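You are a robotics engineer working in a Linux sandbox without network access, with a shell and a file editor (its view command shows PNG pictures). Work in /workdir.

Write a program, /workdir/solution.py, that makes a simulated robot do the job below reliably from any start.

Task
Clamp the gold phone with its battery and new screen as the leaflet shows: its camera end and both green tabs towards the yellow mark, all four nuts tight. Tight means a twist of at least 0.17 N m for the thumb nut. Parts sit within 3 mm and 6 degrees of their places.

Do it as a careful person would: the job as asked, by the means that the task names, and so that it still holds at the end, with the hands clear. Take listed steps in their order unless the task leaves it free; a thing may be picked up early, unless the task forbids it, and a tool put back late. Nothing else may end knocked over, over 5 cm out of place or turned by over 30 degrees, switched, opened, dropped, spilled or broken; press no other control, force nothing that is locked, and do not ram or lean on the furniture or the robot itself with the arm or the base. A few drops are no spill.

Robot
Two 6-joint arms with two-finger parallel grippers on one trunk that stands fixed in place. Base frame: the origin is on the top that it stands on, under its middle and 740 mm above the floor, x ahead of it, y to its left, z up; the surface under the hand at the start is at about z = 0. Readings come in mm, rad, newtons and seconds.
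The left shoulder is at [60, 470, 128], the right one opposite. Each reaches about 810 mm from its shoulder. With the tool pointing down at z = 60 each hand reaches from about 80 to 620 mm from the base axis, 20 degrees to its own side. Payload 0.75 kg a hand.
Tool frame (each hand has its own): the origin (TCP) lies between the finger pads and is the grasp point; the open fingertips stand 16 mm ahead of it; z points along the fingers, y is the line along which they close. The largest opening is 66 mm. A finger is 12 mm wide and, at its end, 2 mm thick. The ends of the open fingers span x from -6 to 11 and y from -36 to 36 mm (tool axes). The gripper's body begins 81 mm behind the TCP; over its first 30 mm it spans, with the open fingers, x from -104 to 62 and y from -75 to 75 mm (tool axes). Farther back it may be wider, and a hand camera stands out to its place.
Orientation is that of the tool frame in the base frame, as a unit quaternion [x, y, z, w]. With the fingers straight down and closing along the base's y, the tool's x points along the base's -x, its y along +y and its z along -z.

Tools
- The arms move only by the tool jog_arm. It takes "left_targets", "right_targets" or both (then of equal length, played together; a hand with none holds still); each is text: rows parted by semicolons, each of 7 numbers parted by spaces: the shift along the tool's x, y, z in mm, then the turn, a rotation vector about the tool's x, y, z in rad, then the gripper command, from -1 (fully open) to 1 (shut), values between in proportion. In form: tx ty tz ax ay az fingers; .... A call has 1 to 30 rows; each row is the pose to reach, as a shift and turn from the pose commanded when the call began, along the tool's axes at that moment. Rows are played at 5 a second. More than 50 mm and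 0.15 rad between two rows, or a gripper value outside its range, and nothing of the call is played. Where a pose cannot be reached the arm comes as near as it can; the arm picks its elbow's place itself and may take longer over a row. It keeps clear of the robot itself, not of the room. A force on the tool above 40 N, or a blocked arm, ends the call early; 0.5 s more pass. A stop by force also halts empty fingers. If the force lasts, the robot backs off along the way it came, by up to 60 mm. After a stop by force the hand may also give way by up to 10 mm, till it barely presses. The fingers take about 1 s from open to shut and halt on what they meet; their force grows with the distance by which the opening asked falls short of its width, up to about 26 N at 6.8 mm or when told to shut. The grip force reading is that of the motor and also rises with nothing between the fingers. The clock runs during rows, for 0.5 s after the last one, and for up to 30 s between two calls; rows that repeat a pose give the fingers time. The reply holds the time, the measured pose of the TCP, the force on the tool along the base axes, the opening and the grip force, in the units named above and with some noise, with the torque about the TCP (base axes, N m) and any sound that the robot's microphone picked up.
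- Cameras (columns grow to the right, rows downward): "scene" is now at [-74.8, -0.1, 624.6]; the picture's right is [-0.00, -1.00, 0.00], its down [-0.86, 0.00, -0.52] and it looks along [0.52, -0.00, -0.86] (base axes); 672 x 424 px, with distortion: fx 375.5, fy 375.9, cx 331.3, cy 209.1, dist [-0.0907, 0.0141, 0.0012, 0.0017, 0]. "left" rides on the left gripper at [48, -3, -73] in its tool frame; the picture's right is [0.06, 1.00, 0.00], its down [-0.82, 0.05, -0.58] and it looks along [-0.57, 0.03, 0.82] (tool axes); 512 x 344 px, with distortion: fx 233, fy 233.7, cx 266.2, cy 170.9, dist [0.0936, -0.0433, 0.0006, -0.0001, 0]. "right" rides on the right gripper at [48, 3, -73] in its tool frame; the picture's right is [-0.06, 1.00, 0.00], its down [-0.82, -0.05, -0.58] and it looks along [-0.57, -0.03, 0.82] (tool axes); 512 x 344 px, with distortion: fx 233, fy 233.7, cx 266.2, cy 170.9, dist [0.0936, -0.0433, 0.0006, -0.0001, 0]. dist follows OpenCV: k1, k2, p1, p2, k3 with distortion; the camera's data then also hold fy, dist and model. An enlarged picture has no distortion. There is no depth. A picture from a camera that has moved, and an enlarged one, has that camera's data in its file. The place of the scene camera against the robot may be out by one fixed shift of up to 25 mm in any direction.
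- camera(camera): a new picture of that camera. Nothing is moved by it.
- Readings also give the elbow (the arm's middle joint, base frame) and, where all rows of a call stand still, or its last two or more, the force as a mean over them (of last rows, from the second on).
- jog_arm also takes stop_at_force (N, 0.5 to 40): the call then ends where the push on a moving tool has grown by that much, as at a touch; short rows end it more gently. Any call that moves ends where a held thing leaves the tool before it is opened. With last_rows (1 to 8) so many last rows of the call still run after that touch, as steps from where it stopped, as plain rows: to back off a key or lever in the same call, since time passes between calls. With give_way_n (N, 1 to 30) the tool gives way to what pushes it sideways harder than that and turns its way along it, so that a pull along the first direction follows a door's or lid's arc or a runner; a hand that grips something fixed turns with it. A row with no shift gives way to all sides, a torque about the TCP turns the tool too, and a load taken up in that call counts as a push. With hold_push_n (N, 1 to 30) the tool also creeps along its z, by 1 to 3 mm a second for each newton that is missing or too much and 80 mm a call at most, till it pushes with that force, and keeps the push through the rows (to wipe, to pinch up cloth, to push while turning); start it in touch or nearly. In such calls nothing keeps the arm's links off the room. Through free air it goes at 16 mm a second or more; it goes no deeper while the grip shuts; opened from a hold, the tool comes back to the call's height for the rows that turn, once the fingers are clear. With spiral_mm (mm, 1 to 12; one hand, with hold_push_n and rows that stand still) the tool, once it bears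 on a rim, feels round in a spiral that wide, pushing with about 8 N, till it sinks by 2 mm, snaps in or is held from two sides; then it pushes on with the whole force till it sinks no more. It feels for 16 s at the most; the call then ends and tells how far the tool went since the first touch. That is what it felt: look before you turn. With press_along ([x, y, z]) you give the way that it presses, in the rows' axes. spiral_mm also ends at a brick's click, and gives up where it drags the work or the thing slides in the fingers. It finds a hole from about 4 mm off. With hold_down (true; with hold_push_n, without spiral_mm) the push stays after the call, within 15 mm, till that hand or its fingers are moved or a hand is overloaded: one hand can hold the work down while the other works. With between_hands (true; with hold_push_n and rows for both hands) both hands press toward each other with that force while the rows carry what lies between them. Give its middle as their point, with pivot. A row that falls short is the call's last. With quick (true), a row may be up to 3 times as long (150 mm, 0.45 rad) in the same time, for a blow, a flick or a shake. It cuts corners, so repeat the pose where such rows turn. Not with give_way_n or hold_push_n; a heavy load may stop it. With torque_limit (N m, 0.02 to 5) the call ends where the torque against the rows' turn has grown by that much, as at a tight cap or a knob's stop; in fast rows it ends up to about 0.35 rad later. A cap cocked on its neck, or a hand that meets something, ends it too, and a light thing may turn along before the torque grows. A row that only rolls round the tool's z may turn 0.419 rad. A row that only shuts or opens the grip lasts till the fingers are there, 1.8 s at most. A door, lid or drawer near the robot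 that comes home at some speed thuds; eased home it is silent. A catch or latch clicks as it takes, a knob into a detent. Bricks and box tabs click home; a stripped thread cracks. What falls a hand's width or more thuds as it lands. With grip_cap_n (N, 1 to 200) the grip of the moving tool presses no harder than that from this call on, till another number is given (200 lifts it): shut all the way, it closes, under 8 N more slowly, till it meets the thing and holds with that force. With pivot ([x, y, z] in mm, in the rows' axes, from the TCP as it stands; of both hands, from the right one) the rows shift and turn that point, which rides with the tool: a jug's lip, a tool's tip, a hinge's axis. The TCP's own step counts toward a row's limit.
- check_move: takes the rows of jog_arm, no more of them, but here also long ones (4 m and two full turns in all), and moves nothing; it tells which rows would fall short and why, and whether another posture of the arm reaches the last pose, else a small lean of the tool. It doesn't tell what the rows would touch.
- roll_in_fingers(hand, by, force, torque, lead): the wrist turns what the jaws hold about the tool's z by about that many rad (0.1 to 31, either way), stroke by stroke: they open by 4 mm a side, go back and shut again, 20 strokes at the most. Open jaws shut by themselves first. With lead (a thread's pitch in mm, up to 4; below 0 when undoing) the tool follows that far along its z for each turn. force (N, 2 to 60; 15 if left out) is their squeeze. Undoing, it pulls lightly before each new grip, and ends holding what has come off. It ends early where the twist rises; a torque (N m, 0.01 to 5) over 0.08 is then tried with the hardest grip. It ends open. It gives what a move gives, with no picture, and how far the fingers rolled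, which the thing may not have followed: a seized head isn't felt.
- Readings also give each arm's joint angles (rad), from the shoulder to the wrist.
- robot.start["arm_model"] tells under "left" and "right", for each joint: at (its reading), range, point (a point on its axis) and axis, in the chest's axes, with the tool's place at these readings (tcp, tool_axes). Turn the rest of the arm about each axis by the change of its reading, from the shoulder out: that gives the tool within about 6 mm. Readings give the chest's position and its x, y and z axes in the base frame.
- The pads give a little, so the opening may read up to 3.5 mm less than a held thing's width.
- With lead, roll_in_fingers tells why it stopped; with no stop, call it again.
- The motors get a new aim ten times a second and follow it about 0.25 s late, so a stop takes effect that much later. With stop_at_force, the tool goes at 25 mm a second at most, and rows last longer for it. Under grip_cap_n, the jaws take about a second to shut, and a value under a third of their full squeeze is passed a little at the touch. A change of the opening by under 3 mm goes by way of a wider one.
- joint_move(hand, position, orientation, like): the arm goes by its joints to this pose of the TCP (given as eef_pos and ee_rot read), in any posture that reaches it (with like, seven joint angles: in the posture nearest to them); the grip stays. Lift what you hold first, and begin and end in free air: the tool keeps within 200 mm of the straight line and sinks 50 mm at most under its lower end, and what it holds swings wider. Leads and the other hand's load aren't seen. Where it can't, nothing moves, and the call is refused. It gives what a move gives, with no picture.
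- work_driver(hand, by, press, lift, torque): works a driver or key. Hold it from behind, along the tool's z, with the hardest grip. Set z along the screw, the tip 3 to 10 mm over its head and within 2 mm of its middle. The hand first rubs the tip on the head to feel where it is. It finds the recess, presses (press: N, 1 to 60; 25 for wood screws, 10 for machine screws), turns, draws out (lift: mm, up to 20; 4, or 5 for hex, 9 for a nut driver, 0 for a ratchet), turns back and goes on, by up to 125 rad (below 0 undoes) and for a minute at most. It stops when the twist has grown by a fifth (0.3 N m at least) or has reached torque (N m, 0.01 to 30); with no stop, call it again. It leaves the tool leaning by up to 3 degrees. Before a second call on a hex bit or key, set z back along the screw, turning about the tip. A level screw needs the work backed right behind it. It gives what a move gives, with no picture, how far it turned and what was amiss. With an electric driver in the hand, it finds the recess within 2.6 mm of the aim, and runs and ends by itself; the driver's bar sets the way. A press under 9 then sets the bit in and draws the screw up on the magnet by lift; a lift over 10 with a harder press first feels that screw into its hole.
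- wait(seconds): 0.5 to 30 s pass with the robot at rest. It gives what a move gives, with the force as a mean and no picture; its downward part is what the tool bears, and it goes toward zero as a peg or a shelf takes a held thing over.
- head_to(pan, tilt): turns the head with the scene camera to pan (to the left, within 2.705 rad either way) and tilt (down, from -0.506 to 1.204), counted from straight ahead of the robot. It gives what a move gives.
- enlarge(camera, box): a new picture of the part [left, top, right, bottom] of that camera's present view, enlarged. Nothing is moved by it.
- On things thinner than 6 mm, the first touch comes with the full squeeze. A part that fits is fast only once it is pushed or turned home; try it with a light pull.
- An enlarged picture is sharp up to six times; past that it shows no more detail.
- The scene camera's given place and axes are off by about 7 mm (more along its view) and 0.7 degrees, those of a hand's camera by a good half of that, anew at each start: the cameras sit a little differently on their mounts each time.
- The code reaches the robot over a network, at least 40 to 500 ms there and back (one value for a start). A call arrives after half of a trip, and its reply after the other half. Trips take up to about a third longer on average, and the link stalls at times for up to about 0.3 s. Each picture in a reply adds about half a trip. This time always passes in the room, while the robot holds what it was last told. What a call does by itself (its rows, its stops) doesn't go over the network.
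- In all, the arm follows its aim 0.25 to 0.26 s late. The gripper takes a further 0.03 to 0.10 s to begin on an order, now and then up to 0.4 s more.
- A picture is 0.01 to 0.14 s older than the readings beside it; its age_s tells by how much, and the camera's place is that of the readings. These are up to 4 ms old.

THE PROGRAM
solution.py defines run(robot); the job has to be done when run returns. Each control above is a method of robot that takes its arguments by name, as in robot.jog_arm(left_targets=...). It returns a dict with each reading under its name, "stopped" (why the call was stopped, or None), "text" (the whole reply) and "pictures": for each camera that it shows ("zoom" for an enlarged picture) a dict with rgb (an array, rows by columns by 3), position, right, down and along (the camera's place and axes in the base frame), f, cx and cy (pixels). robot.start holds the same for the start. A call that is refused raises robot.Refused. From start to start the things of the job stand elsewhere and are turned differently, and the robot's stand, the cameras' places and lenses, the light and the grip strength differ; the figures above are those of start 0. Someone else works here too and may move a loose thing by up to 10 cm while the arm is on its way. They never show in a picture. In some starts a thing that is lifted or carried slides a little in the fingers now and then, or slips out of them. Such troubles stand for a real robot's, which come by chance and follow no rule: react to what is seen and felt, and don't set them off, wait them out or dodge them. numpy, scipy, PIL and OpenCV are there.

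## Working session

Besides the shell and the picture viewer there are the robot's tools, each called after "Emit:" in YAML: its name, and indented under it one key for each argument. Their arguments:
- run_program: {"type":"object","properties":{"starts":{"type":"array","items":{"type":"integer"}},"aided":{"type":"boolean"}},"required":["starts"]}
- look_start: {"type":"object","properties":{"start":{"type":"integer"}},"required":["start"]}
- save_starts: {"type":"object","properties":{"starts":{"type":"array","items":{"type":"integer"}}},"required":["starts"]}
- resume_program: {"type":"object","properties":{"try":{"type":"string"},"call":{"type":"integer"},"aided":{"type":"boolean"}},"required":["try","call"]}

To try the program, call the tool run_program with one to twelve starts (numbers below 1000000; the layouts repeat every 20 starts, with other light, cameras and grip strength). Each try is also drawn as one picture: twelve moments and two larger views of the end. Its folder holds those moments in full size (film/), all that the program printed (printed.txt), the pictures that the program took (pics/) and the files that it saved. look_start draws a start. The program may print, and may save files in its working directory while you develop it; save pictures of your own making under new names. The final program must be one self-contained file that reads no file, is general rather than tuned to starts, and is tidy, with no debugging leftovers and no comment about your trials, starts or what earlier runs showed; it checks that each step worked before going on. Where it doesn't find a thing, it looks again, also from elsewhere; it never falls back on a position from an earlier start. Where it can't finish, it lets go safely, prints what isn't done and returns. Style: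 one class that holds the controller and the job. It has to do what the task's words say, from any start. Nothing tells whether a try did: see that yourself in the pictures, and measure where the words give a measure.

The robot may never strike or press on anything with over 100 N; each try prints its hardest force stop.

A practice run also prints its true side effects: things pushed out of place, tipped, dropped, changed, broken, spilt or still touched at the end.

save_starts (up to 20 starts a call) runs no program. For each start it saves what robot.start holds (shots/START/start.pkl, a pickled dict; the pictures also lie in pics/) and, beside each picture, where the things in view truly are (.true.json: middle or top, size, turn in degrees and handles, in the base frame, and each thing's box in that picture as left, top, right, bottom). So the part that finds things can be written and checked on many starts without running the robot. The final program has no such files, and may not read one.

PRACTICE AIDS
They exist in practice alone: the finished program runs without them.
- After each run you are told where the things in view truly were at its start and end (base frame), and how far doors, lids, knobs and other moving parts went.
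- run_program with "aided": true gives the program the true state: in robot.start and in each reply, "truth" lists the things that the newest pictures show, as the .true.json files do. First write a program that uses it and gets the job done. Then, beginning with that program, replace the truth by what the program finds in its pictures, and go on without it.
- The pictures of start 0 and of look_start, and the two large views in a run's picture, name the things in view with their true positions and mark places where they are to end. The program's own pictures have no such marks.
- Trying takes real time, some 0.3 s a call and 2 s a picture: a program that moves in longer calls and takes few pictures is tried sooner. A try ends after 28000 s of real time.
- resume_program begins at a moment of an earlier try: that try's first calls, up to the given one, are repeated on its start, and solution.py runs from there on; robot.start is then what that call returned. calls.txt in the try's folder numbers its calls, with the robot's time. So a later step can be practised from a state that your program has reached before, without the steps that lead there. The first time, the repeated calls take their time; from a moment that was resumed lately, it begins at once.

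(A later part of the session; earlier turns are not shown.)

```bash
cd /workdir && cat src/e_control.py
```

```text
# ---------------------------------------------------------------- the job

CELL, HOVER = 3.0, 45.0
STROKE, NUT_WIDTH, NUT_OPENING, TIGHT_READING = 5.5, 24.0, 40.0, 0.36
SEATED_SLACK = (1.5, 1.5, 2, 0.04, 0.04, 0.04)
HEAD_AIMS = ((0, 0.95), (0.35, 0.9), (-0.35, 0.9))
SEEK = [np.zeros(3)] * 3 + [turn @ (1.3, 0, 0) for turn in turns(4)] + [np.zeros(3)] * 3


class Setback(Exception):
    """Something did not go as planned; the step is begun again from a new look."""


def pace(length):
    """The share of a way, this many full steps long, done at each row; it eases in and out."""
    rows = np.arange(int(np.ceil(length + 1.5)) if length > 0.05 else 1)
    speeds = np.minimum(1, np.minimum(rows + 0.6, rows[::-1] + 0.4) / 1.6)
    return np.cumsum(speeds) / speeds.sum()


def trimmed(T, shift):
    """The tool pose with its fingertips shifted; sideways by the wrist alone, which has the least play."""
    x, y, z = shift @ T[:3, :3]
    wrist = pose((0, 0, z - HAND_LENGTH), rot(np.array([-y, x, 0]) / (HAND_LENGTH + TIP)))
    return T @ wrist @ pose((0, 0, HAND_LENGTH))


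def shortfall(T, floor):
    """How far a tool pose must be raised to keep the fingertips above this height."""
    return max(floor - apply(T, [(-2, 0, TIP), (8, 0, TIP)])[:, 2].min(), 0.0)


def steps_between(T, other, step):
    change = deviation(T, other)
    return max(np.linalg.norm(change[:3]) / step, np.linalg.norm(change[3:]) / 0.125)


class ClampJob:
    def __init__(self, robot):
        self.robot, self.reading = robot, robot.start
        self.origin = np.eye(4)
        self.offsets = {hand: np.zeros(6) for hand in HANDS}
        self.mount = dict(CAMERA_MOUNT)
        self.command = {hand: self.joints(hand) for hand in HANDS}
        self.trim = np.zeros(3)
        self.opening = {hand: MAX_GAP for hand in HANDS}
        self.parked = set()
        self.clamp = np.eye(4)
        self.scene = self.table = self.hold = None
        self.sightings, self.furniture, self.board = [], [], []
        self.parts, self.ruled_out, self.failed_poses = [], [], []

    # ------------------------------------------------------------ moving an arm

    def call(self, name, **arguments):
        reply = getattr(self.robot, name)(**arguments)
        if "left_eef_pos" in reply:
            self.reading = reply
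        return reply

    def joints(self, hand):
        """The joint readings, refined by the finer reading of the tool's pose."""
        q = np.array(self.reading[f"{hand}_joint angles"], float)[[0, 1, 3, 4, 5, 6]]
        read = pose(self.reading[f"{hand}_eef_pos"], Rotation.from_quat(self.reading[f"{hand}_ee_rot"]).as_matrix())
        T, weight = forward(hand, q), np.repeat([10, 1500], 3)
        slopes = np.array([deviation(T, forward(hand, q + nudge * 1e-5)) * weight for nudge in np.eye(6)]) / 1e-5
        return q + np.linalg.solve(slopes @ slopes.T + 1e6 * np.eye(6), slopes @ (deviation(T, read) * weight))

    def tool(self, hand, q=None):
        """Where the tool truly is, now or at these joint readings."""
        return self.origin @ forward(hand, (self.joints(hand) if q is None else q) + self.offsets[hand])

    def angles(self, hand, T):
        """The joint readings that put the tool at this pose; None if the arm can't take it."""
        q = solve_joints(hand, inverse(self.origin) @ T)
        if q is not None and (JOINT_LOW < q).all() and (q < JOINT_HIGH).all():
            return q - self.offsets[hand]
        return None

    def near(self, hand, T, reach=604.0):
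        return self.origin @ within_reach(hand, inverse(self.origin) @ T, reach)

    def send(self, hand, commands, **options):
        """Play joint commands as rows; if the robot stops early, tell why."""
        rows, before = [], self.command[hand]
        for q in commands:
            count = int(steps_between(forward(hand, before), forward(hand, q), 41) / 1.17) + 1
            rows += list(np.linspace(before, q, count + 1)[1:])
            before = q
        self.parked.discard(hand)
        for first in range(0, len(rows), 30):
            start, batch = inverse(forward(hand, self.command[hand])), rows[first:first + 30]
            grip = 1 - 2 * self.opening[hand] / MAX_GAP
            text = ";".join(" ".join(f"{value:.6f}" for value in (*untwist(start @ forward(hand, q)), grip))
                            for q in batch)
            self.command[hand] = batch[-1]
            stopped = self.call("jog_arm", **{f"{hand}_targets": text}, **options)["stopped"]
            if stopped:
                self.stay(hand)
                return stopped
        return None

    def stay(self, hand):
        """Command the arm to where it is, which after a stop is the only way to know its command."""
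        q = self.joints(hand)
        self.joint_move(hand, q - sag_and_play(q)[0])

    def lead(self, hand, path, rest=True):
        """Lead the joints along a path of readings, commanding each ahead by its sag and play."""
        if any(q is None for q in path):
            raise Setback("a pose is out of reach")
        before, way, commands = self.joints(hand), np.zeros(6), []
        for q in path:
            moves = abs(q - before) > np.where(way == 0, (2.5e-3, 1e-3, 1e-3, 3e-4, 3e-4, 3e-3), 3e-4)
            way, before = np.where(moves, np.sign(q - before), way), np.where(moves, q, before)
            sag, play = sag_and_play(before)
            commands.append(before - sag + way * play)
        pause = 1 if before[2] > 0.75 else 6  # a nearly straight arm is slow to arrive
        stopped = self.send(hand, commands + (commands[-1:] * pause + [before - sag]) * rest)
        if stopped:
            raise Setback(stopped)

    def straight(self, hand, start, target, step=36):
        change = deviation(start, target)
        return [self.angles(hand, self.near(hand, displaced(start, change * share)))
                for share in pace(steps_between(start, target, step))]

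    def glide(self, hand, *targets, step=36, rest=True):
        """Move the tool in straight lines through the targets, by at most step mm a row."""
        poses = [self.tool(hand)] + [trimmed(target, self.trim) for target in targets]
        path = [q for start, end in zip(poses, poses[1:]) for q in self.straight(hand, start, end, step)]
        self.lead(hand, path, rest)

    def sway_down(self, hand, target, *radii):
        """Sink to the target with the fingertips circling, once at each radius, so that a held part finds its way."""
        rows = [(height, radii[0]) for height in np.arange(self.miss(hand, target)[2], 0, -1.2)]
        rows += [(0, radius) for radius in radii for _ in range(6)] + [(0, 0)]
        poses = [trimmed(raised(target, height), self.trim + rot_z(row)[:, 0] * radius)
                 for row, (height, radius) in enumerate(rows)]
        self.lead(hand, [self.angles(hand, self.near(hand, T)) for T in poses])

    def miss(self, hand, target):
        """How far the fingertips lie from where the target has them."""
        return apply(self.tool(hand), PAD) - apply(target, PAD)

    def settle(self, hand, target, sideways, upright, tries=6):
        """Come down onto the target again and again, aiming better, until within these distances of it."""
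        for attempt in range(tries):
            self.glide(hand, *[raised(target, 4)] * (attempt > 0), target, step=4)
            miss, patience = self.miss(hand, target), 1 + attempt / tries
            if np.hypot(*miss[:2]) < sideways * patience and abs(miss[2]) < upright * patience:
                return True
            self.trim = np.clip(self.trim - miss * (0.8 if attempt < 2 else 0.5), -6, 6)
        return False

    def set_fingers(self, hand, opening, **options):
        self.opening[hand] = min(opening, MAX_GAP)
        self.send(hand, [self.command[hand]] * 2, **options)

    def roll(self, hand, angle, **options):
        """Set the fingers, then turn the last joint alone, clockwise; if the robot stops early, tell why."""
        grip = 1 - 2 * self.opening[hand] / MAX_GAP
        rows = [f"0 0 0 0 0 {angle * share:.5f} {grip:.5f}" for share in (0, *pace(abs(angle) / 0.41))]
        self.command[hand] = self.command[hand] + SIDE[hand] * angle * np.eye(6)[5]
        return self.call("jog_arm", **{f"{hand}_targets": ";".join(rows)}, **options)["stopped"]

    def joint_move(self, hand, q):
        T = forward(hand, q)
        self.call("joint_move", hand=hand, position=T[:3, 3].tolist(), like=np.insert(q, 2, 0).tolist(),
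                  orientation=Rotation.from_matrix(T[:3, :3]).as_quat().tolist())
        self.command[hand] = q

    def hand_bodies(self, hand, T, opening=None):
        gap = self.reading[f"{hand}_finger_gap"] if opening is None else opening
        return [body(fingers(round(gap)), T), body(PALM, T)]

    def obstacles(self, but=None):
        held = self.hold and self.hold.part
        return self.furniture + self.board + [body(CLAMP, self.clamp)] * bool(self.board and but is not self) + [
            body(part.shape, part.pose) for part in self.parts if part is not but and part is not held]

    def route(self, hand, target, margin):
        """A path to the target that rises, swings over what is in the way and comes down again."""
        start, obstacles = self.tool(hand), self.obstacles()

        def free(q):
            T = self.tool(hand, q)
            moving = self.hand_bodies(hand, T)
            moving += [body(self.hold.part.shape, T @ self.hold.pose)] if self.hold else []
            return all(min(piece.low[2], clearance(piece, obstacles, margin)) >= margin for piece in moving)

        for rise, pull in product((0, 20, 45, 75, 110, 160), (0, 0.3, 0.6)):
            top = max(start[2, 3], target[2, 3]) + rise
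            over = [self.near(hand, raised(T, top - T[2, 3]), 603) for T in (start, target)]
            ends = [self.angles(hand, T) for T in over]
            if any(q is None for q in ends):
                continue
            bend = pull * np.array([0, -1, 1, 0, 0, 0])
            curve = [ends[0] + (ends[1] - ends[0]) * t + bend * 4 * t * (1 - t) for t in np.linspace(0, 1, 25)]
            poses = [forward(hand, q) for q in curve]
            done = np.cumsum([0] + [steps_between(a, b, 36) + 1e-6 for a, b in zip(poses, poses[1:])])
            swing_over = [np.array([np.interp(share * done[-1], done, joint) for joint in np.transpose(curve)])
                          for share in pace(done[-1])]
            path = self.straight(hand, start, over[0]) + swing_over + self.straight(hand, over[1], target)
            if all(q is not None for q in path) and all(free(q) for q in curve):
                return path
        return None

    def travel(self, hand, target, margin=14):
        other = HANDS[hand == "left"]
        if other not in self.parked:
            self.park(other)
        path, self.trim = self.route(hand, target, margin), np.zeros(3)
        if path is None:
            raise Setback("there is no free way")
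        self.lead(hand, path)

    def park(self, hand):
        """Move a hand aside, out of the scene camera's and the other hand's way."""
        q = solve_joints(hand, pose(SHOULDER[hand] + (270, 0, 130), pointing_down()))
        path = self.route(hand, self.tool(hand, q), 25) if self.board else None
        if path is not None:
            self.lead(hand, path)
        self.joint_move(hand, q)
        self.parked.add(hand)

    def park_both(self):
        for hand in sorted(set(HANDS) - self.parked, key=lambda hand: self.tool(hand)[2, 3]):
            self.park(hand)

    # ------------------------------------------------------------ looking

    def look(self, camera, points=None, but=None):
        """A new picture, enlarged round the points if some are given."""
        blockers = self.obstacles(but)
        if camera == "scene":
            place = self.scene.camera
        else:
            place = self.tool(camera) @ self.mount[camera]
            blockers += self.hand_bodies(camera, self.tool(camera))[:1]
            if self.hold and self.hold.part is not but:
                blockers.append(body(self.hold.part.shape, self.tool(camera) @ self.hold.pose))
        if points is not None:
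            lens = self.scene if camera == "scene" else make_view(self.robot.start["pictures"][camera], place)
            pixels = project(lens, points).clip(0, lens.size - 1)
            low, high = pixels.min(0), pixels.max(0)
            half = lens.size / 2 * max(*((high - low) / lens.size), magnification(lens, points.mean(0)) / 4.5, 1 / 6)
            if half[0] < 0.4 * lens.size[0]:
                middle = np.clip((low + high) / 2, half + 1, lens.size - half - 2)
                box = np.r_[middle - half, middle + half].round().astype(int).tolist()
                return make_view(self.call("enlarge", camera=camera, box=box)["pictures"]["zoom"], place, blockers)
        return make_view(self.call("camera", camera=camera)["pictures"][camera], place, blockers)

    def find_clamp(self, pan, tilt):
        """Turn the head and find the clamp, a dark plate on a light board; that gives the scene camera's pose.
        The first time it also sets the work frame."""
        self.call("head_to", pan=pan, tilt=tilt)
        picture = self.call("camera", camera="scene")["pictures"]["scene"]
        self.scene = view = make_view(picture, self.origin @ stated_pose(picture))
        if self.board:
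            places, headings = [self.clamp[:3, 3]], [self.clamp[:3, :3]]
        else:
            grid, headings = level_grid(range(160, 650, 5), range(-400, 400, 5), PLATE_TOP), turns(120)
            brightness = sample(view.image.max(2), project(view, grid))
            darkness = cv2.blur(brightness, (64, 64)) - cv2.GaussianBlur(brightness, (0, 0), 10)
            places = [place * (1, 1, 0) for place, _ in peaks(darkness, grid, 90, 4)]
        for place in places:
            close = self.look("scene", place + block((-130, 130), (-130, 130), (0, 60)), self)
            trials = [pose(place, turn) for turn in headings]
            fit = locate(close, CLAMP, trials, 90 if self.board else 50, 4, (30, 30, 25, 0.02, 0.02, 0.1), 8)
            if fit.merit > 0.6:
                if not self.board:
                    self.origin = inverse(flattened(fit.pose)) @ self.origin
                view.camera = self.clamp @ inverse(fit.pose) @ view.camera
                return True
        return False

    def find_furniture(self):
        """Locate the board under the clamp and the leaflet that leans behind it."""
        view, ahead = self.scene, self.origin[:3, :3]
        board = locate(view, BOARD, [pose(turn=rot_z(a * DEG)) for a in range(-9, 10, 3)], 24, 1.5,
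                       (30, 30, 1, 0.002, 0.002, 0.05))
        trials = [pose(ahead @ (160, 0, 4), ahead @ rot_z((a - 90) * DEG) @ rot_x(60 * DEG)) for a in (-6, 0, 6)]
        leaflet = locate(view, LEAFLET, trials, 30, 1.5, (30, 30, 2, 0.05, 0.05, 0.1))
        self.board = [body(BOARD, flattened(board.pose))]
        self.furniture = [body(LEAFLET, leaflet.pose)] + [body(shape, self.origin) for shape in TRUNK]
        return board.score > 0.4

    def viewpoints(self, hand, count, distance=130):
        """Tool poses, as unlike as can be, from which the hand's camera sees the clamp."""
        obstacles, options = self.obstacles(), []
        for turn, lean, tip in product(turns(12), (-35, -10, 15, 35), (-25, 0, 25)):
            T = pose((0, 0, 30), turn @ pointing_down(0, lean * DEG) @ rot_x(tip * DEG)) @ pose((25, 0, -distance))
            q = self.angles(hand, T)
            if (q is not None and q[2] > 0.5 and q[4] > 0.5 and abs(q[5]) < 2.4
                    and all(clearance(piece, obstacles, 45) >= 45 for piece in self.hand_bodies(hand, T))):
                options.append((T, q * (2, 2, 1.5, 1, 1, 0.6)))
        chosen = [min(options, key=lambda option: option[0][2, 2] + abs(option[1][5]))]
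        while len(chosen) < count:
            chosen.append(max(options, key=lambda option: min(np.linalg.norm(option[1] - q) for _, q in chosen)))
        return [T for T, _ in chosen[:1] + sorted(chosen[1:], key=lambda option: option[1][5])]

    def note_sighting(self, hand, view, fit, on_clamp):
        spread = np.linalg.inv(fit.information + 1e-3 * np.eye(6))
        spread += np.diag([0.25 if on_clamp else 0.1] * 3 + [1.5e-3] * 3) ** 2
        self.sightings.append(Record(hand=hand, q=self.joints(hand), on_clamp=on_clamp, axes=fit.pose[:3, :3].T,
                                     seen=inverse(fit.pose) @ view.camera,
                                     weight=np.linalg.cholesky(np.linalg.inv(spread)).T))
        self.solve_errors()

    def calibrate(self, hand):
        """Look at the clamp from several sides to find the arm's and its camera's errors. In the mean of
        these pictures only the fingers are sharp, which tells where they are against the camera."""
        seen, pictures = 0, []
        for T in self.viewpoints(hand, 7):
            self.travel(hand, T, 40)
            view = self.look(hand)
            view.blockers = self.hand_bodies(hand, self.tool(hand), MAX_GAP - 8)[:1]
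            trials = [pose((0, 0, z), rot_z(a * DEG)) for z in (-20, 0, 20) for a in (-8, -4, 0, 4, 8)]
            fit = locate(view, CLAMP, trials, 40 if seen else 75, 4, (30, 30, 30, 0.1, 0.1, 0.1))
            pictures.append(view.image)
            if fit.score > 0.5:
                self.note_sighting(hand, view, fit, True)
                seen += 1
        view.image, view.camera, view.blockers, view.slopes = np.mean(pictures, axis=0), self.mount[hand], [], {}
        trials = [pose((0, 0, z), rot_z(a * DEG)) for z in range(-6, 7, 3) for a in (-2, 0, 2)]
        fit = locate(view, fingers(MAX_GAP), trials, 16, 1.5, (6, 6, 6, 0.005, 0.005, 0.03), 8)
        self.note_sighting(hand, view, fit, False)
        return seen >= 4 and fit.score > 0.5

    def solve_errors(self):
        """Fit the base's place, the joints' offsets and the cameras' mounts to all sightings."""
        expected = np.r_[40, 40, 1.2, 0.04, ([0.02, 0.015, 0.015, 0.04, 0.04, 0.04] + [6] * 3 + [0.008] * 3) * 2]
        start = pose(self.origin[:3, 3] * (1, 1, 0), self.origin[:3, :3])

        def residuals(x):
            self.origin = start @ pose(x[:3], rot_z(x[3]))
            for hand, errors in zip(HANDS, x[4:].reshape(2, 12)):
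                self.offsets[hand], self.mount[hand] = errors[:6], displaced(CAMERA_MOUNT[hand], errors[6:])
            rows = [x / expected]
            for s in self.sightings:
                camera = self.tool(s.hand, s.q) @ self.mount[s.hand] if s.on_clamp else self.mount[s.hand]
                rows.append(s.weight @ deviation(np.eye(4), s.seen @ inverse(camera), s.axes))
            return np.concatenate(rows)

        residuals(least_squares(residuals, np.zeros(len(expected)), x_scale=expected, loss="soft_l1", f_scale=2).x)
        self.furniture[1:] = [body(shape, self.origin) for shape in TRUNK]
```

```bash
cd /workdir && cat src/f_survey.py src/g_plan.py
```

```text
    # ------------------------------------------------------------ finding the parts

    def rested(self, shape, T, eye, riser, piled):
        """The pose slid along the line of sight until the part lies on a riser this high or on whatever is under it."""
        things = [body(CLAMP, self.clamp)] + [body(part.shape, part.pose) for part in self.parts if piled or part.step]
        for _ in range(3):
            ray, points = apply(T, shape.middle) - eye, apply(raised(T, 30), shape.points)
            fall = min(height_above(points, self.board) - riser, height_above(points, things))
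            T = pose(ray / ray[2] * (30 - fall)) @ T
        return T

    def identify(self, camera, shape, place, along=None):
        """The best fit to a close look of a part that stands or leans, in any of its ways, at about this place
        and, if known, along this heading. Also that look."""
        reach, small = shape.radius + 16, shape.radius < 30
        view = self.look(camera, place + block((-reach, reach), (-reach, reach), (-15, 15)))
        scale, eye = magnification(view, place), view.camera[:3, 3]
        headings = [a for a in np.arange(0, 360, 10 if small else 4) * DEG
                    if along is None or abs(np.sin(a - along)) < 0.3]
        stances = [(stance, 0.02 if small else 0.1, 0.03 * (k > 0)) for k, stance in enumerate(shape.stances)]
        stances += ([(rot_x(a * DEG), 0.3, 0.1) for a in (25, 55, -25, 150)] if small else
                    [(rot(np.array(lean) * DEG), 0.1, 0) for lean in ((9, 0, 0), (-9, 0, 0), (0, 12, 0), (0, -12, 0))])
        fits = []
        for stance, tilt, doubt in stances:
            middle = apply(self.rested(shape, pose(place, stance) @ pose(-shape.middle), eye, shape.riser, False),
                           shape.middle)
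            trials = [pose(middle, rot_z(heading) @ stance) @ pose(-shape.middle)
                      for heading in ([0] if shape.round and abs(stance[2, 2]) > 0.99 else headings)]
            fit = locate(view, shape, trials, 16 * scale, max(2, scale),
                         (20, 20, 2 if small else 6, tilt, tilt, 0.2))
            rests = [self.rested(shape, fit.pose, eye, riser, not small) for riser in {shape.riser, 0}]
            fit = max((fit_shape([view], shape, T, (3, 2), (9, 9, 0.5, tilt, tilt, 0.2)) for T in rests),
                      key=lambda fit: fit.merit + 0.005 * fit.pose[2, 3])
            fit.merit = (fit.merit - doubt) * min(fit.count / 25, 1)
            fits.append(fit)
            if fit.merit > 0.7:
                break
        return max(fits, key=lambda fit: fit.merit), view

    def chart(self, camera):
        """A new picture with a grid of places on the table in it and its pixels' colours."""
        view = self.look(camera)
        board = block(range(-130, 130, 8), range(-390, 390, 8), [9.5])
        board = board[inside(view, project(view, board)) & ~hidden(board, view.camera[:3, 3], view.blockers, 0.7)]
        grey = np.median(sample(view.rgb, project(view, board[None]))[0], axis=0)
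        places = level_grid(np.arange(-500, 500, CELL), np.arange(-720, 720, CELL), 15)
        pixels, features = project(view, places), colour_features(view.rgb, grey)
        if self.table is None:
            blue = np.linalg.norm((sample(features, pixels) - TABLE_BLUE) * (1, 1, 0.3), axis=-1) < 0.13
            blue = cv2.morphologyEx(np.uint8(blue & inside(view, pixels)), cv2.MORPH_OPEN, np.ones((9, 9)))
            self.table = cv2.fillConvexPoly(np.zeros_like(blue), cv2.convexHull(cv2.findNonZero(blue)), 1) > 0
        return Record(camera=camera, view=view, grey=grey, places=places, pixels=pixels, features=features)

    def note_part(self, kind, T):
        self.parts.append(Record(kind=kind, shape=KINDS[kind], pose=T, step=None, stage=None, mishaps=0))

    def search(self, chart, kind, thorough):
        """Look closely at the patches of a part's colour that nothing known explains, till enough are found.
        A thorough search takes in the top of what is already in the clamp."""
        shape, doubtful = KINDS[kind], []
        alike, untried = likeness(chart.features, shape.colour), self.table & inside(chart.view, chart.pixels)
        while self.missing(kind) and len(doubtful) < 7:
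            known = [body(part.shape, part.pose) for part in self.parts
                     if not (thorough and part.step and part.kind != kind)]
            free = 1 - cv2.dilate(silhouettes(chart.view, self.furniture + known), np.ones((3, 3)))
            cell, heading = best_patch(sample(alike * free, chart.pixels) * untried, shape.patch, CELL)
            place = chart.places[cell]
            fit, close = self.identify(chart.camera, shape, place, heading if max(shape.patch) > 30 else None)
            despite_glare = shape.round and fit.merit > 0.75
            coloured = despite_glare or 0.12 < colour_share(close, chart.grey, shape, fit.pose) < 1.3
            fit.merit *= coloured and not self.taken(chart.view, shape, fit)
            if fit.merit > 0.58:
                self.note_part(kind, fit.pose)
            else:
                untried &= np.linalg.norm(chart.places - place, axis=-1) > min(shape.patch) + 6
                doubtful.append(fit)
        for fit in sorted(doubtful, key=lambda fit: -fit.merit):
            if self.missing(kind) and fit.merit > 0.45 and not self.taken(chart.view, shape, fit):
                self.note_part(kind, fit.pose)

    def search_seat(self, chart):
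        """A part that slipped over its pins or studs may have slid down them."""
        step = next(step for step in STEPS if not self.seated(step))
        part = Record(shape=KINDS[step.kind], pose=raised(step.seat, step.lead_in))
        if self.missing(step.kind) and not part.shape.riser:
            fit = self.sight(chart.camera, part, 4, SEATED_SLACK)
            if fit.score > 0.6 and colour_share(chart.view, chart.grey, part.shape, fit.pose) > 0.12:
                self.note_part(step.kind, fit.pose)

    def missing(self, kind):
        return sum(step.kind == kind for step in STEPS) - sum(part.kind == kind for part in self.parts)

    def taken(self, view, shape, fit):
        """Whether a known part accounts for what was seen in that direction, or a poor fit there was ruled out."""
        eye = view.camera[:3, 3]
        way = unit(apply(fit.pose, shape.middle) - eye)
        return any(np.linalg.norm(np.cross(apply(part.pose, part.shape.middle) - eye, way))
                   < (12 if part.shape is shape else 0 if part.step else 6)
                   for part in self.parts + (self.ruled_out if fit.merit < 0.75 else []))

    def find_missing(self, chart, thorough):
        if len(self.parts) < len(STEPS):
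            self.search_seat(chart)
        for kind in sorted(KINDS, key=lambda kind: -max(KINDS[kind].patch)):
            self.search(chart, kind, thorough)
        return len(self.parts) == len(STEPS)

    def still_there(self, chart, part):
        if self.on_clamp(part):
            fit = self.sight("scene", part, 6, SEATED_SLACK)
            if fit.score < 0.4:
                return False
            part.pose = fit.pose
        in_view = inside(chart.view, project(chart.view, part.pose[:3, 3]))
        return not in_view or colour_share(chart.view, chart.grey, part.shape, part.pose) > 0.1

    def survey(self):
        """With the hands aside, check that all is where it was and find what is not: first with the head's
        camera, then over the clamp with a hand's, then with the head turned to either side."""
        self.park_both()
        self.move_clamp(np.eye(4))
        chart = self.chart("scene")
        self.forget(*(part for part in self.parts if not part.step and not self.still_there(chart, part)))
        if self.find_missing(chart, False):
            return
        for hand in HANDS:
            self.opening[hand] = MAX_GAP
            for T in self.viewpoints(hand, 2, 190):
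                self.travel(hand, T, 40)
                if self.find_missing(self.chart(hand), True):
                    return
        self.park_both()
        self.ruled_out = []
        for pan, tilt in HEAD_AIMS[::-1]:
            if self.find_clamp(pan, tilt) and len(self.parts) < len(STEPS):
                self.find_missing(self.chart("scene"), True)

    # ------------------------------------------------------------ planning

    def strain(self, hand, T, rise):
        """How awkward it is for the arm to come down to this tool pose from so far above it: by its joints,
        its nearness to its own shoulder, its lean, and how often things went wrong in that pose."""
        if T[2, 2] > -0.55 or abs(T[2, 1]) > 0.4:
            return np.inf
        low, q = self.angles(hand, T), self.angles(hand, raised(T, rise))
        if low is None or q is None or q[2] < 0.42:
            return np.inf
        apart = np.hypot(*(apply(T, (0, 0, -50)) - apply(self.origin, SHOULDER[hand]))[:2])
        excess = np.maximum([1 - q[2], 0.7 - q[4], q[4] - 1.9, abs(q[5]) - 2.4, 190 - apart], 0)
        failures = sum(side == hand and np.hypot(*(T - other)[:2, 3]) < 12 and (T * other)[:3, :3].sum() > 2.97
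                       for side, other in self.failed_poses)
        return excess ** 2 @ (9, 6, 10, 4, 0.01) + 0.02 * abs(q[5]) + 7 * (1 + T[2, 2]) + 5 * failures

    def crowding(self, hand, T, opening, obstacles):
        """How near the hand comes to things on its way down to this tool pose."""
        cost = 0.0
        for height, needed, wanted in ((0, 0.3, 0.3), (4, 1.5, 4.5), (14, 2, 6), (30, 2, 6)):
            for piece, more in zip(self.hand_bodies(hand, raised(T, height), opening), (0, 8)):
                room = min(piece.low[2], clearance(piece, obstacles, wanted + 2 * more))
                if room < needed + more:
                    return np.inf
                cost += 0.15 * max(wanted + 2 * more - room, 0) / (1 + more / 2)
        return cost

    def reaching(self, shape, T, obstacles, rise, slits, floor=-np.inf):
        """A function that gives, for a hand and a grip, the best way to a part at this pose: its cost,
        the part's spin and the fingers' opening (slits: how much wider than the part, the best first)."""
        @lru_cache(None)
        def best(hand, index):
            grip, result = shape.grips[index], Record(cost=np.inf)
            tools = [T @ spin @ grip.pose for spin in shape.spins]
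            strains = [self.strain(hand, tool, rise) for tool in tools]
            for k, (rank, slit) in product(np.argsort(strains), enumerate(slits)):
                cost, spin, opening = strains[k] + 0.6 * rank, shape.spins[k], min(grip.width + slit, MAX_GAP)
                if cost < result.cost - 0.05:
                    cost += self.crowding(hand, raised(tools[k], shortfall(tools[k], floor)), opening, obstacles)
                    if cost < result.cost:
                        result = Record(cost=cost, spin=spin, opening=opening)
            return result
        return best

    def cheapest(self, shape, start, end):
        """The best hand and grip to take a part in one of these ways and set it down in one of those."""
        result = Record(cost=np.inf)
        for hand, (index, grip) in product(HANDS, enumerate(shape.grips)):
            if grip.cost + start(hand, index).cost < result.cost:
                cost = grip.cost + start(hand, index).cost + end(hand, index).cost
                if cost < result.cost:
                    result = Record(cost=cost, hand=hand, grip=grip, take=start(hand, index), leave=end(hand, index))
        return result

    def free_places(self, part):
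        """Bare patches of table or board, with room for this part, that both hands reach."""
        shape, places, obstacles = part.shape, [], self.obstacles(part)
        things = [other for other in obstacles if other is not self.board[0]]
        for place in apply(self.origin, block(range(130, 340, 15), range(-120, 121, 20), [0])):
            disc = place * (1, 1, 0) + prism(circle(shape.radius + 10, count=8), 60, 60)
            heights = [60 - height_above(point[None], self.board) for point in disc[::2]]
            patch = body(make_shape([post(shape.radius, 0, 30, place[:2])]))
            room = clearance(patch, things, 45)
            if np.ptp(heights) < 1 and room > 18:
                reach = max(np.linalg.norm((apply(self.origin, SHOULDER[hand]) - place)[:2]) for hand in HANDS)
                places.append((max(reach, 520) - 3 * room, place * (1, 1, 0) + UP * max(heights[0], 0)))
        chosen = []
        for _, place in sorted(places, key=lambda option: option[0]):
            if all(np.linalg.norm(place - other) > 50 for other in chosen):
                chosen.append(place)
        return chosen[:3]

    def best_move(self, step, leeway):
        """The best move that brings a loose part to the step's seat or, failing that, nearer to it.
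        leeway: by how much the fingertips may land too early on what lies beside the part."""
        shape, moves, loose = KINDS[step.kind], [], self.loose(step.kind)
        loose = [part for part in loose if self.on_clamp(part)] or loose
        starts = [self.reaching(shape, raised(part.pose, leeway), self.obstacles(part), 25, (12, 7)) for part in loose]
        seat = self.reaching(shape, raised(self.clamp @ step.seat, step.lead_in), self.obstacles(), step.entry + 5,
                             (6,), self.clamp[2, 3] + step.floor + leeway)

        def consider(move, part, penalty, goal=None, rest=None):
            move.cost += penalty + part.mishaps
            move.part, move.goal, move.rest, move.leeway = part, goal, rest, leeway
            moves.append(move)

        def best():
            return min(moves, key=lambda move: move.cost, default=Record(cost=np.inf))

        def stage(part, start, penalty, goal, rest):
            obstacles = self.obstacles(part)
            move = self.cheapest(shape, start, self.reaching(shape, goal, obstacles, 25, (10,)))
            if rest[2, 2] > 0.5 and move.cost + penalty < best().cost:
                move.cost += self.cheapest(shape, self.reaching(shape, rest, obstacles, 25, (12,)), seat).cost
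            consider(move, part, penalty, goal, rest)

        for part, start in zip(loose, starts):
            consider(self.cheapest(shape, start, seat), part, 0)
            for u, v in QUARTERS if shape.riser and best().cost > 3 and not self.on_clamp(part) else ():
                nudged = part.pose @ pose((7 * u, 20 * v, 0))
                stage(part, start, 2, nudged, nudged)
        for stance, (part, start), tip in product(shape.stances, zip(loose, starts), TIPS):
            upright, rise, tipped = stance[2, 2] > 0.5, stance[2, 2] - part.pose[2, 2], tip[2, 2] < 1
            penalty = 3 + 2 * tipped + (0 if upright else 12 if rise > 0.5 else 20)
            if best().cost < penalty + 0.5 or rise < (0.5 if tipped else -0.3):
                continue
            for place in self.free_places(part):
                for heading in turns(1 if shape.round and upright and not tipped else 12):
                    poses = (standing(shape, place, heading @ turn @ stance) for turn in (tip, np.eye(3)))
                    stage(part, start, penalty, *poses)
                if best().cost < penalty + 3:
                    break
        return best()

    def plan(self, step):
        for leeway in (0, 2.5, 6):
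            move = self.best_move(step, leeway)
            if move.cost < np.inf:
                return move
        self.forget(*self.loose(step.kind))
        raise Setback(f"no {step.kind} is found within reach")
```

```bash
cd /workdir && cat src/h_job.py
```

```text
    # ------------------------------------------------------------ handling a part

    def loose(self, kind):
        return [part for part in self.parts if part.kind == kind and not part.step]

    def forget(self, *parts):
        self.parts = [other for other in self.parts if all(other is not part for part in parts)]

    def sight(self, camera, part, doubt, slack, **options):
        """Fit a part, which may lie so many mm from where it is thought to, to a new picture."""
        room = body(part.shape, part.pose)
        view = self.look(camera, block(*zip(room.low - doubt, room.high + doubt)), part)
        return refit(view, part.shape, part.pose, doubt, slack, **options)

    def on_clamp(self, part):
        return (abs(apply(inverse(self.clamp) @ part.pose, part.shape.middle) - UP * 70) < (75, 100, 50)).all()

    def sight_clamp(self, hand):
        """Locate the clamp from where the hand is. It is fixed, so that takes up what is left of the arm's errors."""
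        view, slack = self.look(hand, but=self), (1.5, 1.5, 0.7, 0.004, 0.004, 0.012)
        fit = fit_shape([view], CLAMP, np.eye(4), (5, 3, 2, 1.5), slack)
        if fit.score < 0.6:
            fit = max(fit, refit(view, CLAMP, np.eye(4), 5, slack), key=lambda fit: fit.score)
        if fit.score < 0.35:
            raise Setback("the clamp can't be made out")
        self.move_clamp(fit.pose)

    def move_clamp(self, T):
        for part in self.parts:
            if part.step:
                part.pose = T @ inverse(self.clamp) @ part.pose
        self.clamp = T

    def holds(self, hand, width):
        return -4.5 < self.reading[f"{hand}_finger_gap"] - width < 2.5

    def check_hold(self, hand):
        """See how the part sits in the fingers now."""
        hold, tool = self.hold, self.tool(hand)
        if not self.holds(hand, hold.width):
            raise Setback(f"the {hold.part.kind} has slipped")
        hold.part.pose = tool @ hold.pose
        fit = self.sight(hand, hold.part, 8, (2, 0.7, 2, 0.02, 0.15, 0.02), axes=tool[:3, :3])
        if fit.score < 0.35:
            raise Setback(f"the {hold.part.kind} can't be made out in the fingers")
        hold.part.pose, hold.pose = fit.pose, inverse(tool) @ fit.pose

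    def rise(self, hand):
        self.trim = np.zeros(3)
        self.glide(hand, self.near(hand, raised(self.tool(hand), HOVER)), step=12)

    def inspect(self, move):
        """Look at a loose part from above; False if what is seen calls for a new plan."""
        hand, part, grip = move.hand, move.part, move.grip.pose
        part.pose, self.opening[hand] = part.pose @ move.take.spin, move.take.opening
        planned = part.pose @ grip
        self.travel(hand, self.near(hand, raised(planned, HOVER)))
        slack = (8, 8, 1.5 if part.shape.radius < 30 else 5, 0.08, 0.08, 0.1)
        fit = self.sight(hand, part, 16, slack, either_way=True)
        if fit.score < 0.45:
            self.forget(part)
            fit, view = self.identify(hand, part.shape, apply(part.pose, part.shape.middle))
            if fit.merit < 0.58 or part.shape.riser or self.taken(view, part.shape, fit):
                self.ruled_out.append(part)
                raise Setback(f"the {part.kind} is not where it was")
            self.note_part(part.kind, fit.pose)
            return False
        part.pose, target = fit.pose, fit.pose @ grip
        cost = self.crowding(hand, raised(target, move.leeway + 1), move.take.opening, self.obstacles(part))
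        return cost + self.strain(hand, target, 25) < move.take.cost + 2 and steps_between(planned, target, 4) < 2.5

    def pick(self, move):
        hand, part, grip = move.hand, move.part, move.grip
        target = part.pose @ grip.pose
        self.glide(hand, self.near(hand, raised(target, 25)), raised(target, 5), step=12, rest=False)
        self.settle(hand, target, 1.3, 0.8)
        if np.linalg.norm(self.miss(hand, target)) > move.leeway + 5:
            raise Setback(f"the hand does not get to the {part.kind}")
        self.set_fingers(hand, 0, grip_cap_n=part.shape.force)
        for _ in range(2):
            if self.reading[f"{hand}_finger_gap"] < grip.width / 2 and part.pose[2, 3] > 4:
                part.pose, target = raised(part.pose, -4), raised(target, -4)
                self.set_fingers(hand, move.take.opening)
                self.glide(hand, target, step=3)
                self.set_fingers(hand, 0)
        if not self.holds(hand, grip.width):
            self.set_fingers(hand, move.take.opening)
            self.forget(part)
            raise Setback(f"the fingers do not meet the {part.kind} as they should")
        tool = self.tool(hand)
        self.hold = Record(hand=hand, part=part, width=grip.width, source=part.pose, taken=tool,
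                           pose=inverse(tool) @ part.pose)
        self.hold.pose[1, 3] -= apply(self.hold.pose @ grip.pose, PAD)[1]
        self.glide(hand, raised(target, 25), step=10, rest=False)

    def release(self, hand, opening):
        part = self.hold.part
        part.pose, self.hold = self.tool(hand) @ self.hold.pose, None
        self.set_fingers(hand, opening)
        self.rise(hand)

    def set_down(self, hand, goal, tool, opening):
        """Put the held part at its goal; if it has turned too far in the fingers, as low from this tool pose."""
        self.travel(hand, self.near(hand, raised(tool, 25)))
        with suppress(Setback):
            self.check_hold(hand)
        points, target = self.hold.part.shape.points, goal @ inverse(self.hold.pose)
        if self.strain(hand, target, 5) == np.inf:
            target = raised(tool, apply(goal, points)[:, 2].min() - apply(tool @ self.hold.pose, points)[:, 2].min())
        with suppress(Setback):
            self.glide(hand, self.near(hand, raised(target, 25)), raised(target, 5), step=10, rest=False)
            self.glide(hand, raised(target, -0.7), step=3)
        self.release(hand, opening)

    def standing_off(self, hand, seat):
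        """How far the held part's middle lies from where the seat has it, and how high its highest point."""
        self.check_hold(hand)
        part = self.hold.part
        points = np.vstack([part.shape.middle, part.shape.points])
        offsets = apply(part.pose, points) - apply(seat, points)
        return offsets[0], offsets[:, 2].max()

    def feed(self, hand, step, seat, floor, target):
        """Lower the held part, which is over its seat, as far as the fingers can follow; False if it catches."""
        drop = max(shortfall(target, floor), step.lead_in)
        first, enters = max(step.entry - 5, drop - 1), drop < step.entry - 2
        self.glide(hand, raised(target, first), step=3)
        if enters and self.miss(hand, target)[2] > first + 2:
            self.sway_down(hand, raised(target, first - 2), 1.3, 2.2, 1.0)
        middle, top = self.standing_off(hand, seat)
        if top > first + 2.8 or np.hypot(*middle[:2]) > (2.8 if enters else 1):
            return False
        for push in (1, 2, 3) if first > drop else ():
            target = raised(target, (seat @ inverse(self.hold.pose) - target)[2, 3])
            drop = max(shortfall(target, floor), step.lead_in)
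            self.sway_down(hand, raised(target, drop - push), 1.3 if self.hold.part.shape.radius > 30 else 0.7)
            middle, top = self.standing_off(hand, seat)
            if middle[2] < drop + 3 and top < max(step.entry - 6, drop + 2.5):
                return np.hypot(*middle[:2]) < 2.8
            downhill = (self.hold.part.pose @ inverse(seat))[:3, 2] * (1, 1, 0)
            target = pose(np.clip(15 * downhill, -1, 1)) @ target
        return first <= drop

    def insert(self, hand, step, spin):
        """Feed the held part into its seat; each time that it catches, draw back and aim a little aside."""
        seat, floor = self.clamp @ step.seat @ spin, self.clamp[2, 3] + step.floor
        for aside in SEEK:
            target = pose(aside) @ seat @ inverse(self.hold.pose)
            above = max(step.entry, shortfall(target, floor)) + 2.5
            self.settle(hand, raised(target, above), 0.5, 1.0, 4)
            if self.feed(hand, step, seat, floor, target):
                return
            tilt = angle_between(self.hold.part.pose[:3, 2], seat[:3, 2])
            self.glide(hand, raised(target, above + 1.5 + tilt * self.hold.part.shape.radius), step=6, rest=False)
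        raise Setback(f"the {step.kind} does not go in")

    def seat(self, move, step):
        """Carry the held part to the clamp, put it in and check how it sits."""
        hand, part, spin = move.hand, move.part, move.leave.spin

        def tool(spin):
            return self.clamp @ step.seat @ spin @ inverse(self.hold.pose)

        self.travel(hand, self.near(hand, raised(tool(spin), step.entry + 14)))
        self.check_hold(hand)
        if self.angles(hand, raised(tool(spin), step.entry + 3)) is None or self.angles(hand, tool(spin)) is None:
            raise Setback(f"the {step.kind} has turned too far in the fingers")
        self.sight_clamp(hand)
        self.insert(hand, step, spin)
        self.release(hand, move.leave.opening)
        part.pose = raised(self.clamp @ step.seat @ spin, step.lead_in)
        fit = self.sight(hand, part, 6, SEATED_SLACK, either_way=not part.shape.round)
        if fit.score < 0.45:
            raise Setback(f"the {step.kind} can't be made out in its seat")
        part.pose = fit.pose
        if not self.seated(step):
            raise Setback(f"the {step.kind} does not sit as it should")

    def seated(self, step):
        """The part that belongs to the step, if any; one that was last seen at the step's seat counts."""
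        for part in self.parts:
            if part.step is step:
                return part
        shape = KINDS[step.kind]
        for part, spin in product(self.loose(step.kind), shape.spins):
            seat = raised(self.clamp @ step.seat @ spin, step.lead_in)
            middle = apply(part.pose, shape.middle) - apply(seat, shape.middle)
            heights = (apply(part.pose, shape.points) - apply(seat, shape.points))[:, 2]
            turn = np.linalg.norm(deviation(seat, part.pose)[3:])
            limits = (3.5, 5, 0.2) if shape.round else (2.5, 3, 0.07)
            if np.less((np.hypot(*middle[:2]), heights.max(), turn), limits).all():
                part.pose, part.step, part.stage = seat, step, STARTED if step.lead_in else IN_PLACE
                return part
        return None

    # ------------------------------------------------------------ turning a nut

    def nut_grip(self, hand, nut):
        """The tool's pose on a nut, with the wrist wound back; it leans only if the stud is far away."""
        T = pose(nut.pose[:3, 3] + UP * (TIP + 3.5), pointing_down())
        pull = (self.near(hand, T, 596) - T)[:3, 3]
        T[:3, :3] = swing(UP, UP * HAND_LENGTH + pull) @ T[:3, :3]
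        q = solve_joints(hand, inverse(self.origin) @ T)
        return T @ pose(turn=rot_z(-STROKE / 2 - SIDE[hand] * q[5]))

    def reach_nut(self, nut):
        """Bring the nearer hand over a nut."""
        hand = min(HANDS, key=lambda hand: np.linalg.norm(apply(self.origin, SHOULDER[hand]) - nut.pose[:3, 3]))
        self.opening[hand] = NUT_OPENING
        self.travel(hand, self.near(hand, raised(self.nut_grip(hand, nut), 25)))
        return hand

    def sight_nut(self, hand, nut):
        """How far above its seat the nut still is."""
        fit = self.sight(hand, nut, 6, (2, 2, 4, 0.02, 0.02, 0.02))
        offset = (fit.pose - self.clamp @ nut.step.seat)[:3, 3]
        if fit.score < 0.4 or np.hypot(*offset[:2]) > 7:
            nut.step = None
            raise Setback("the thumb nut can't be made out on its stud")
        nut.pose = pose(fit.pose[:3, 3])
        return offset[2]

    def grip_nut(self, hand, nut):
        target = self.nut_grip(hand, nut)
        miss = self.miss(hand, target)
        if np.hypot(*miss[:2]) > 1.8 or abs(miss[2]) > 2.2:
            self.settle(hand, target, 1.2, 1.5, 4)
        self.set_fingers(hand, 0, grip_cap_n=200)
        if not self.holds(hand, NUT_WIDTH):
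            self.set_fingers(hand, NUT_OPENING)
            raise Setback("the fingers do not meet the thumb nut as they should")

    def free_nut(self, hand, stopped):
        """Open the fingers and wind the wrist back."""
        self.opening[hand] = NUT_OPENING
        if stopped:
            self.roll(hand, 0)
            self.stay(hand)
        self.roll(hand, -SIDE[hand] * self.command[hand][5] - STROKE / 2)

    def run_down(self, nut):
        """Turn a nut down its stud, stroke by stroke, until it meets its ring."""
        hand = self.reach_nut(nut)
        height = self.sight_nut(hand, nut)
        for _ in range(14):
            self.grip_nut(hand, nut)
            if height > nut.step.lead_in - 1:
                self.glide(hand, raised(self.nut_grip(hand, nut), -2), step=3)
            stopped = self.roll(hand, STROKE, torque_limit=0.15)
            self.free_nut(hand, stopped)
            height = self.sight_nut(hand, nut)
            if stopped and height < 2.5:
                nut.stage = IN_PLACE
                break
        else:
            nut.step, nut.pose = None, self.sight(hand, nut, 6, SEATED_SLACK, either_way=True).pose
        self.rise(hand)

    def tighten(self, nut):
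        """Turn a nut on, a little at a time, until the twist is well over what is asked and the wrist's friction."""
        hand = self.reach_nut(nut)
        if self.sight_nut(hand, nut) < 3:
            self.grip_nut(hand, nut)
            for _ in range(16):
                self.roll(hand, 0.06)
                twisting = self.reading[f"{hand}_torque"] @ forward(hand, self.joints(hand))[:3, 2]
                if not self.holds(hand, NUT_WIDTH):
                    break
                if -twisting > TIGHT_READING:
                    nut.stage = TIGHT
                    break
            self.set_fingers(hand, NUT_OPENING)
        if nut.stage != TIGHT:
            nut.stage = STARTED
        self.rise(hand)

    # ------------------------------------------------------------ the job

    def get_ready(self):
        self.park_both()
        if not any(self.find_clamp(pan, tilt) and self.find_furniture() for pan, tilt in HEAD_AIMS):
            raise Setback("the clamp is not found")
        for hand in HANDS:
            if not (self.calibrate(hand) or self.calibrate(hand)):
                raise Setback(f"the {hand} hand's camera does not make out the clamp")
        self.survey()

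    def let_go(self):
        """Put back what is held, if it still is."""
        hold = self.hold
        if hold:
            self.set_fingers(hold.hand, 0)
            hold.part.mishaps += 1
            if self.reading[f"{hold.hand}_finger_gap"] > 2.5:
                self.set_down(hold.hand, hold.source, hold.taken, hold.width + 10)
            else:
                self.hold = None
                self.forget(hold.part)

    def advance(self, step):
        """Make one move towards a step's end."""
        part = self.seated(step)
        if part is None:
            move = self.plan(step)
            if self.inspect(move) and not self.seated(step):
                self.pick(move)
                if move.goal is None:
                    self.seat(move, step)
                else:
                    goal = move.goal @ move.leave.spin
                    self.set_down(move.hand, goal, goal @ inverse(self.hold.pose), move.leave.opening)
                    move.part.pose = move.rest
        elif part.stage == STARTED:
            self.run_down(part)
        elif part.stage == IN_PLACE and step.lead_in:
            self.tighten(part)

    def reached(self, step, stage):
        return any(part.step is step and part.stage >= stage for part in self.parts)

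    def carry_out(self, step, stage, tries=16):
        upset = False
        for _ in range(tries):
            try:
                if upset:
                    self.let_go()
                    self.survey()
                    upset = False
                self.advance(step)
            except (Setback, self.robot.Refused) as setback:
                print(f"Trying again: {setback}.")
                self.failed_poses += [(hand, self.tool(hand)) for hand in HANDS if hand not in self.parked]
                upset = True
            if self.reached(step, stage):
                return
        raise Setback(f"the {step.kind} could not be put on")

    def run(self):
        work = [(step, IN_PLACE) for step in STEPS] + [(step, TIGHT) for step in STEPS if step.lead_in]
        try:
            self.get_ready()
            for step, stage in work:
                self.carry_out(step, stage)
        except (Setback, self.robot.Refused) as setback:
            print(f"Giving up: {setback}.")
        for finish in (self.let_go, self.park_both):
            with suppress(Setback, self.robot.Refused):
                finish()
        left = [("tighten a " if stage == TIGHT else "put on a ") + step.kind
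                for step, stage in work if not self.reached(step, stage)]
        print(f"Not done: {', '.join(left)}." if left else "The phone is clamped and all four nuts are tight.")


def run(robot):
    ClampJob(robot).run()
```

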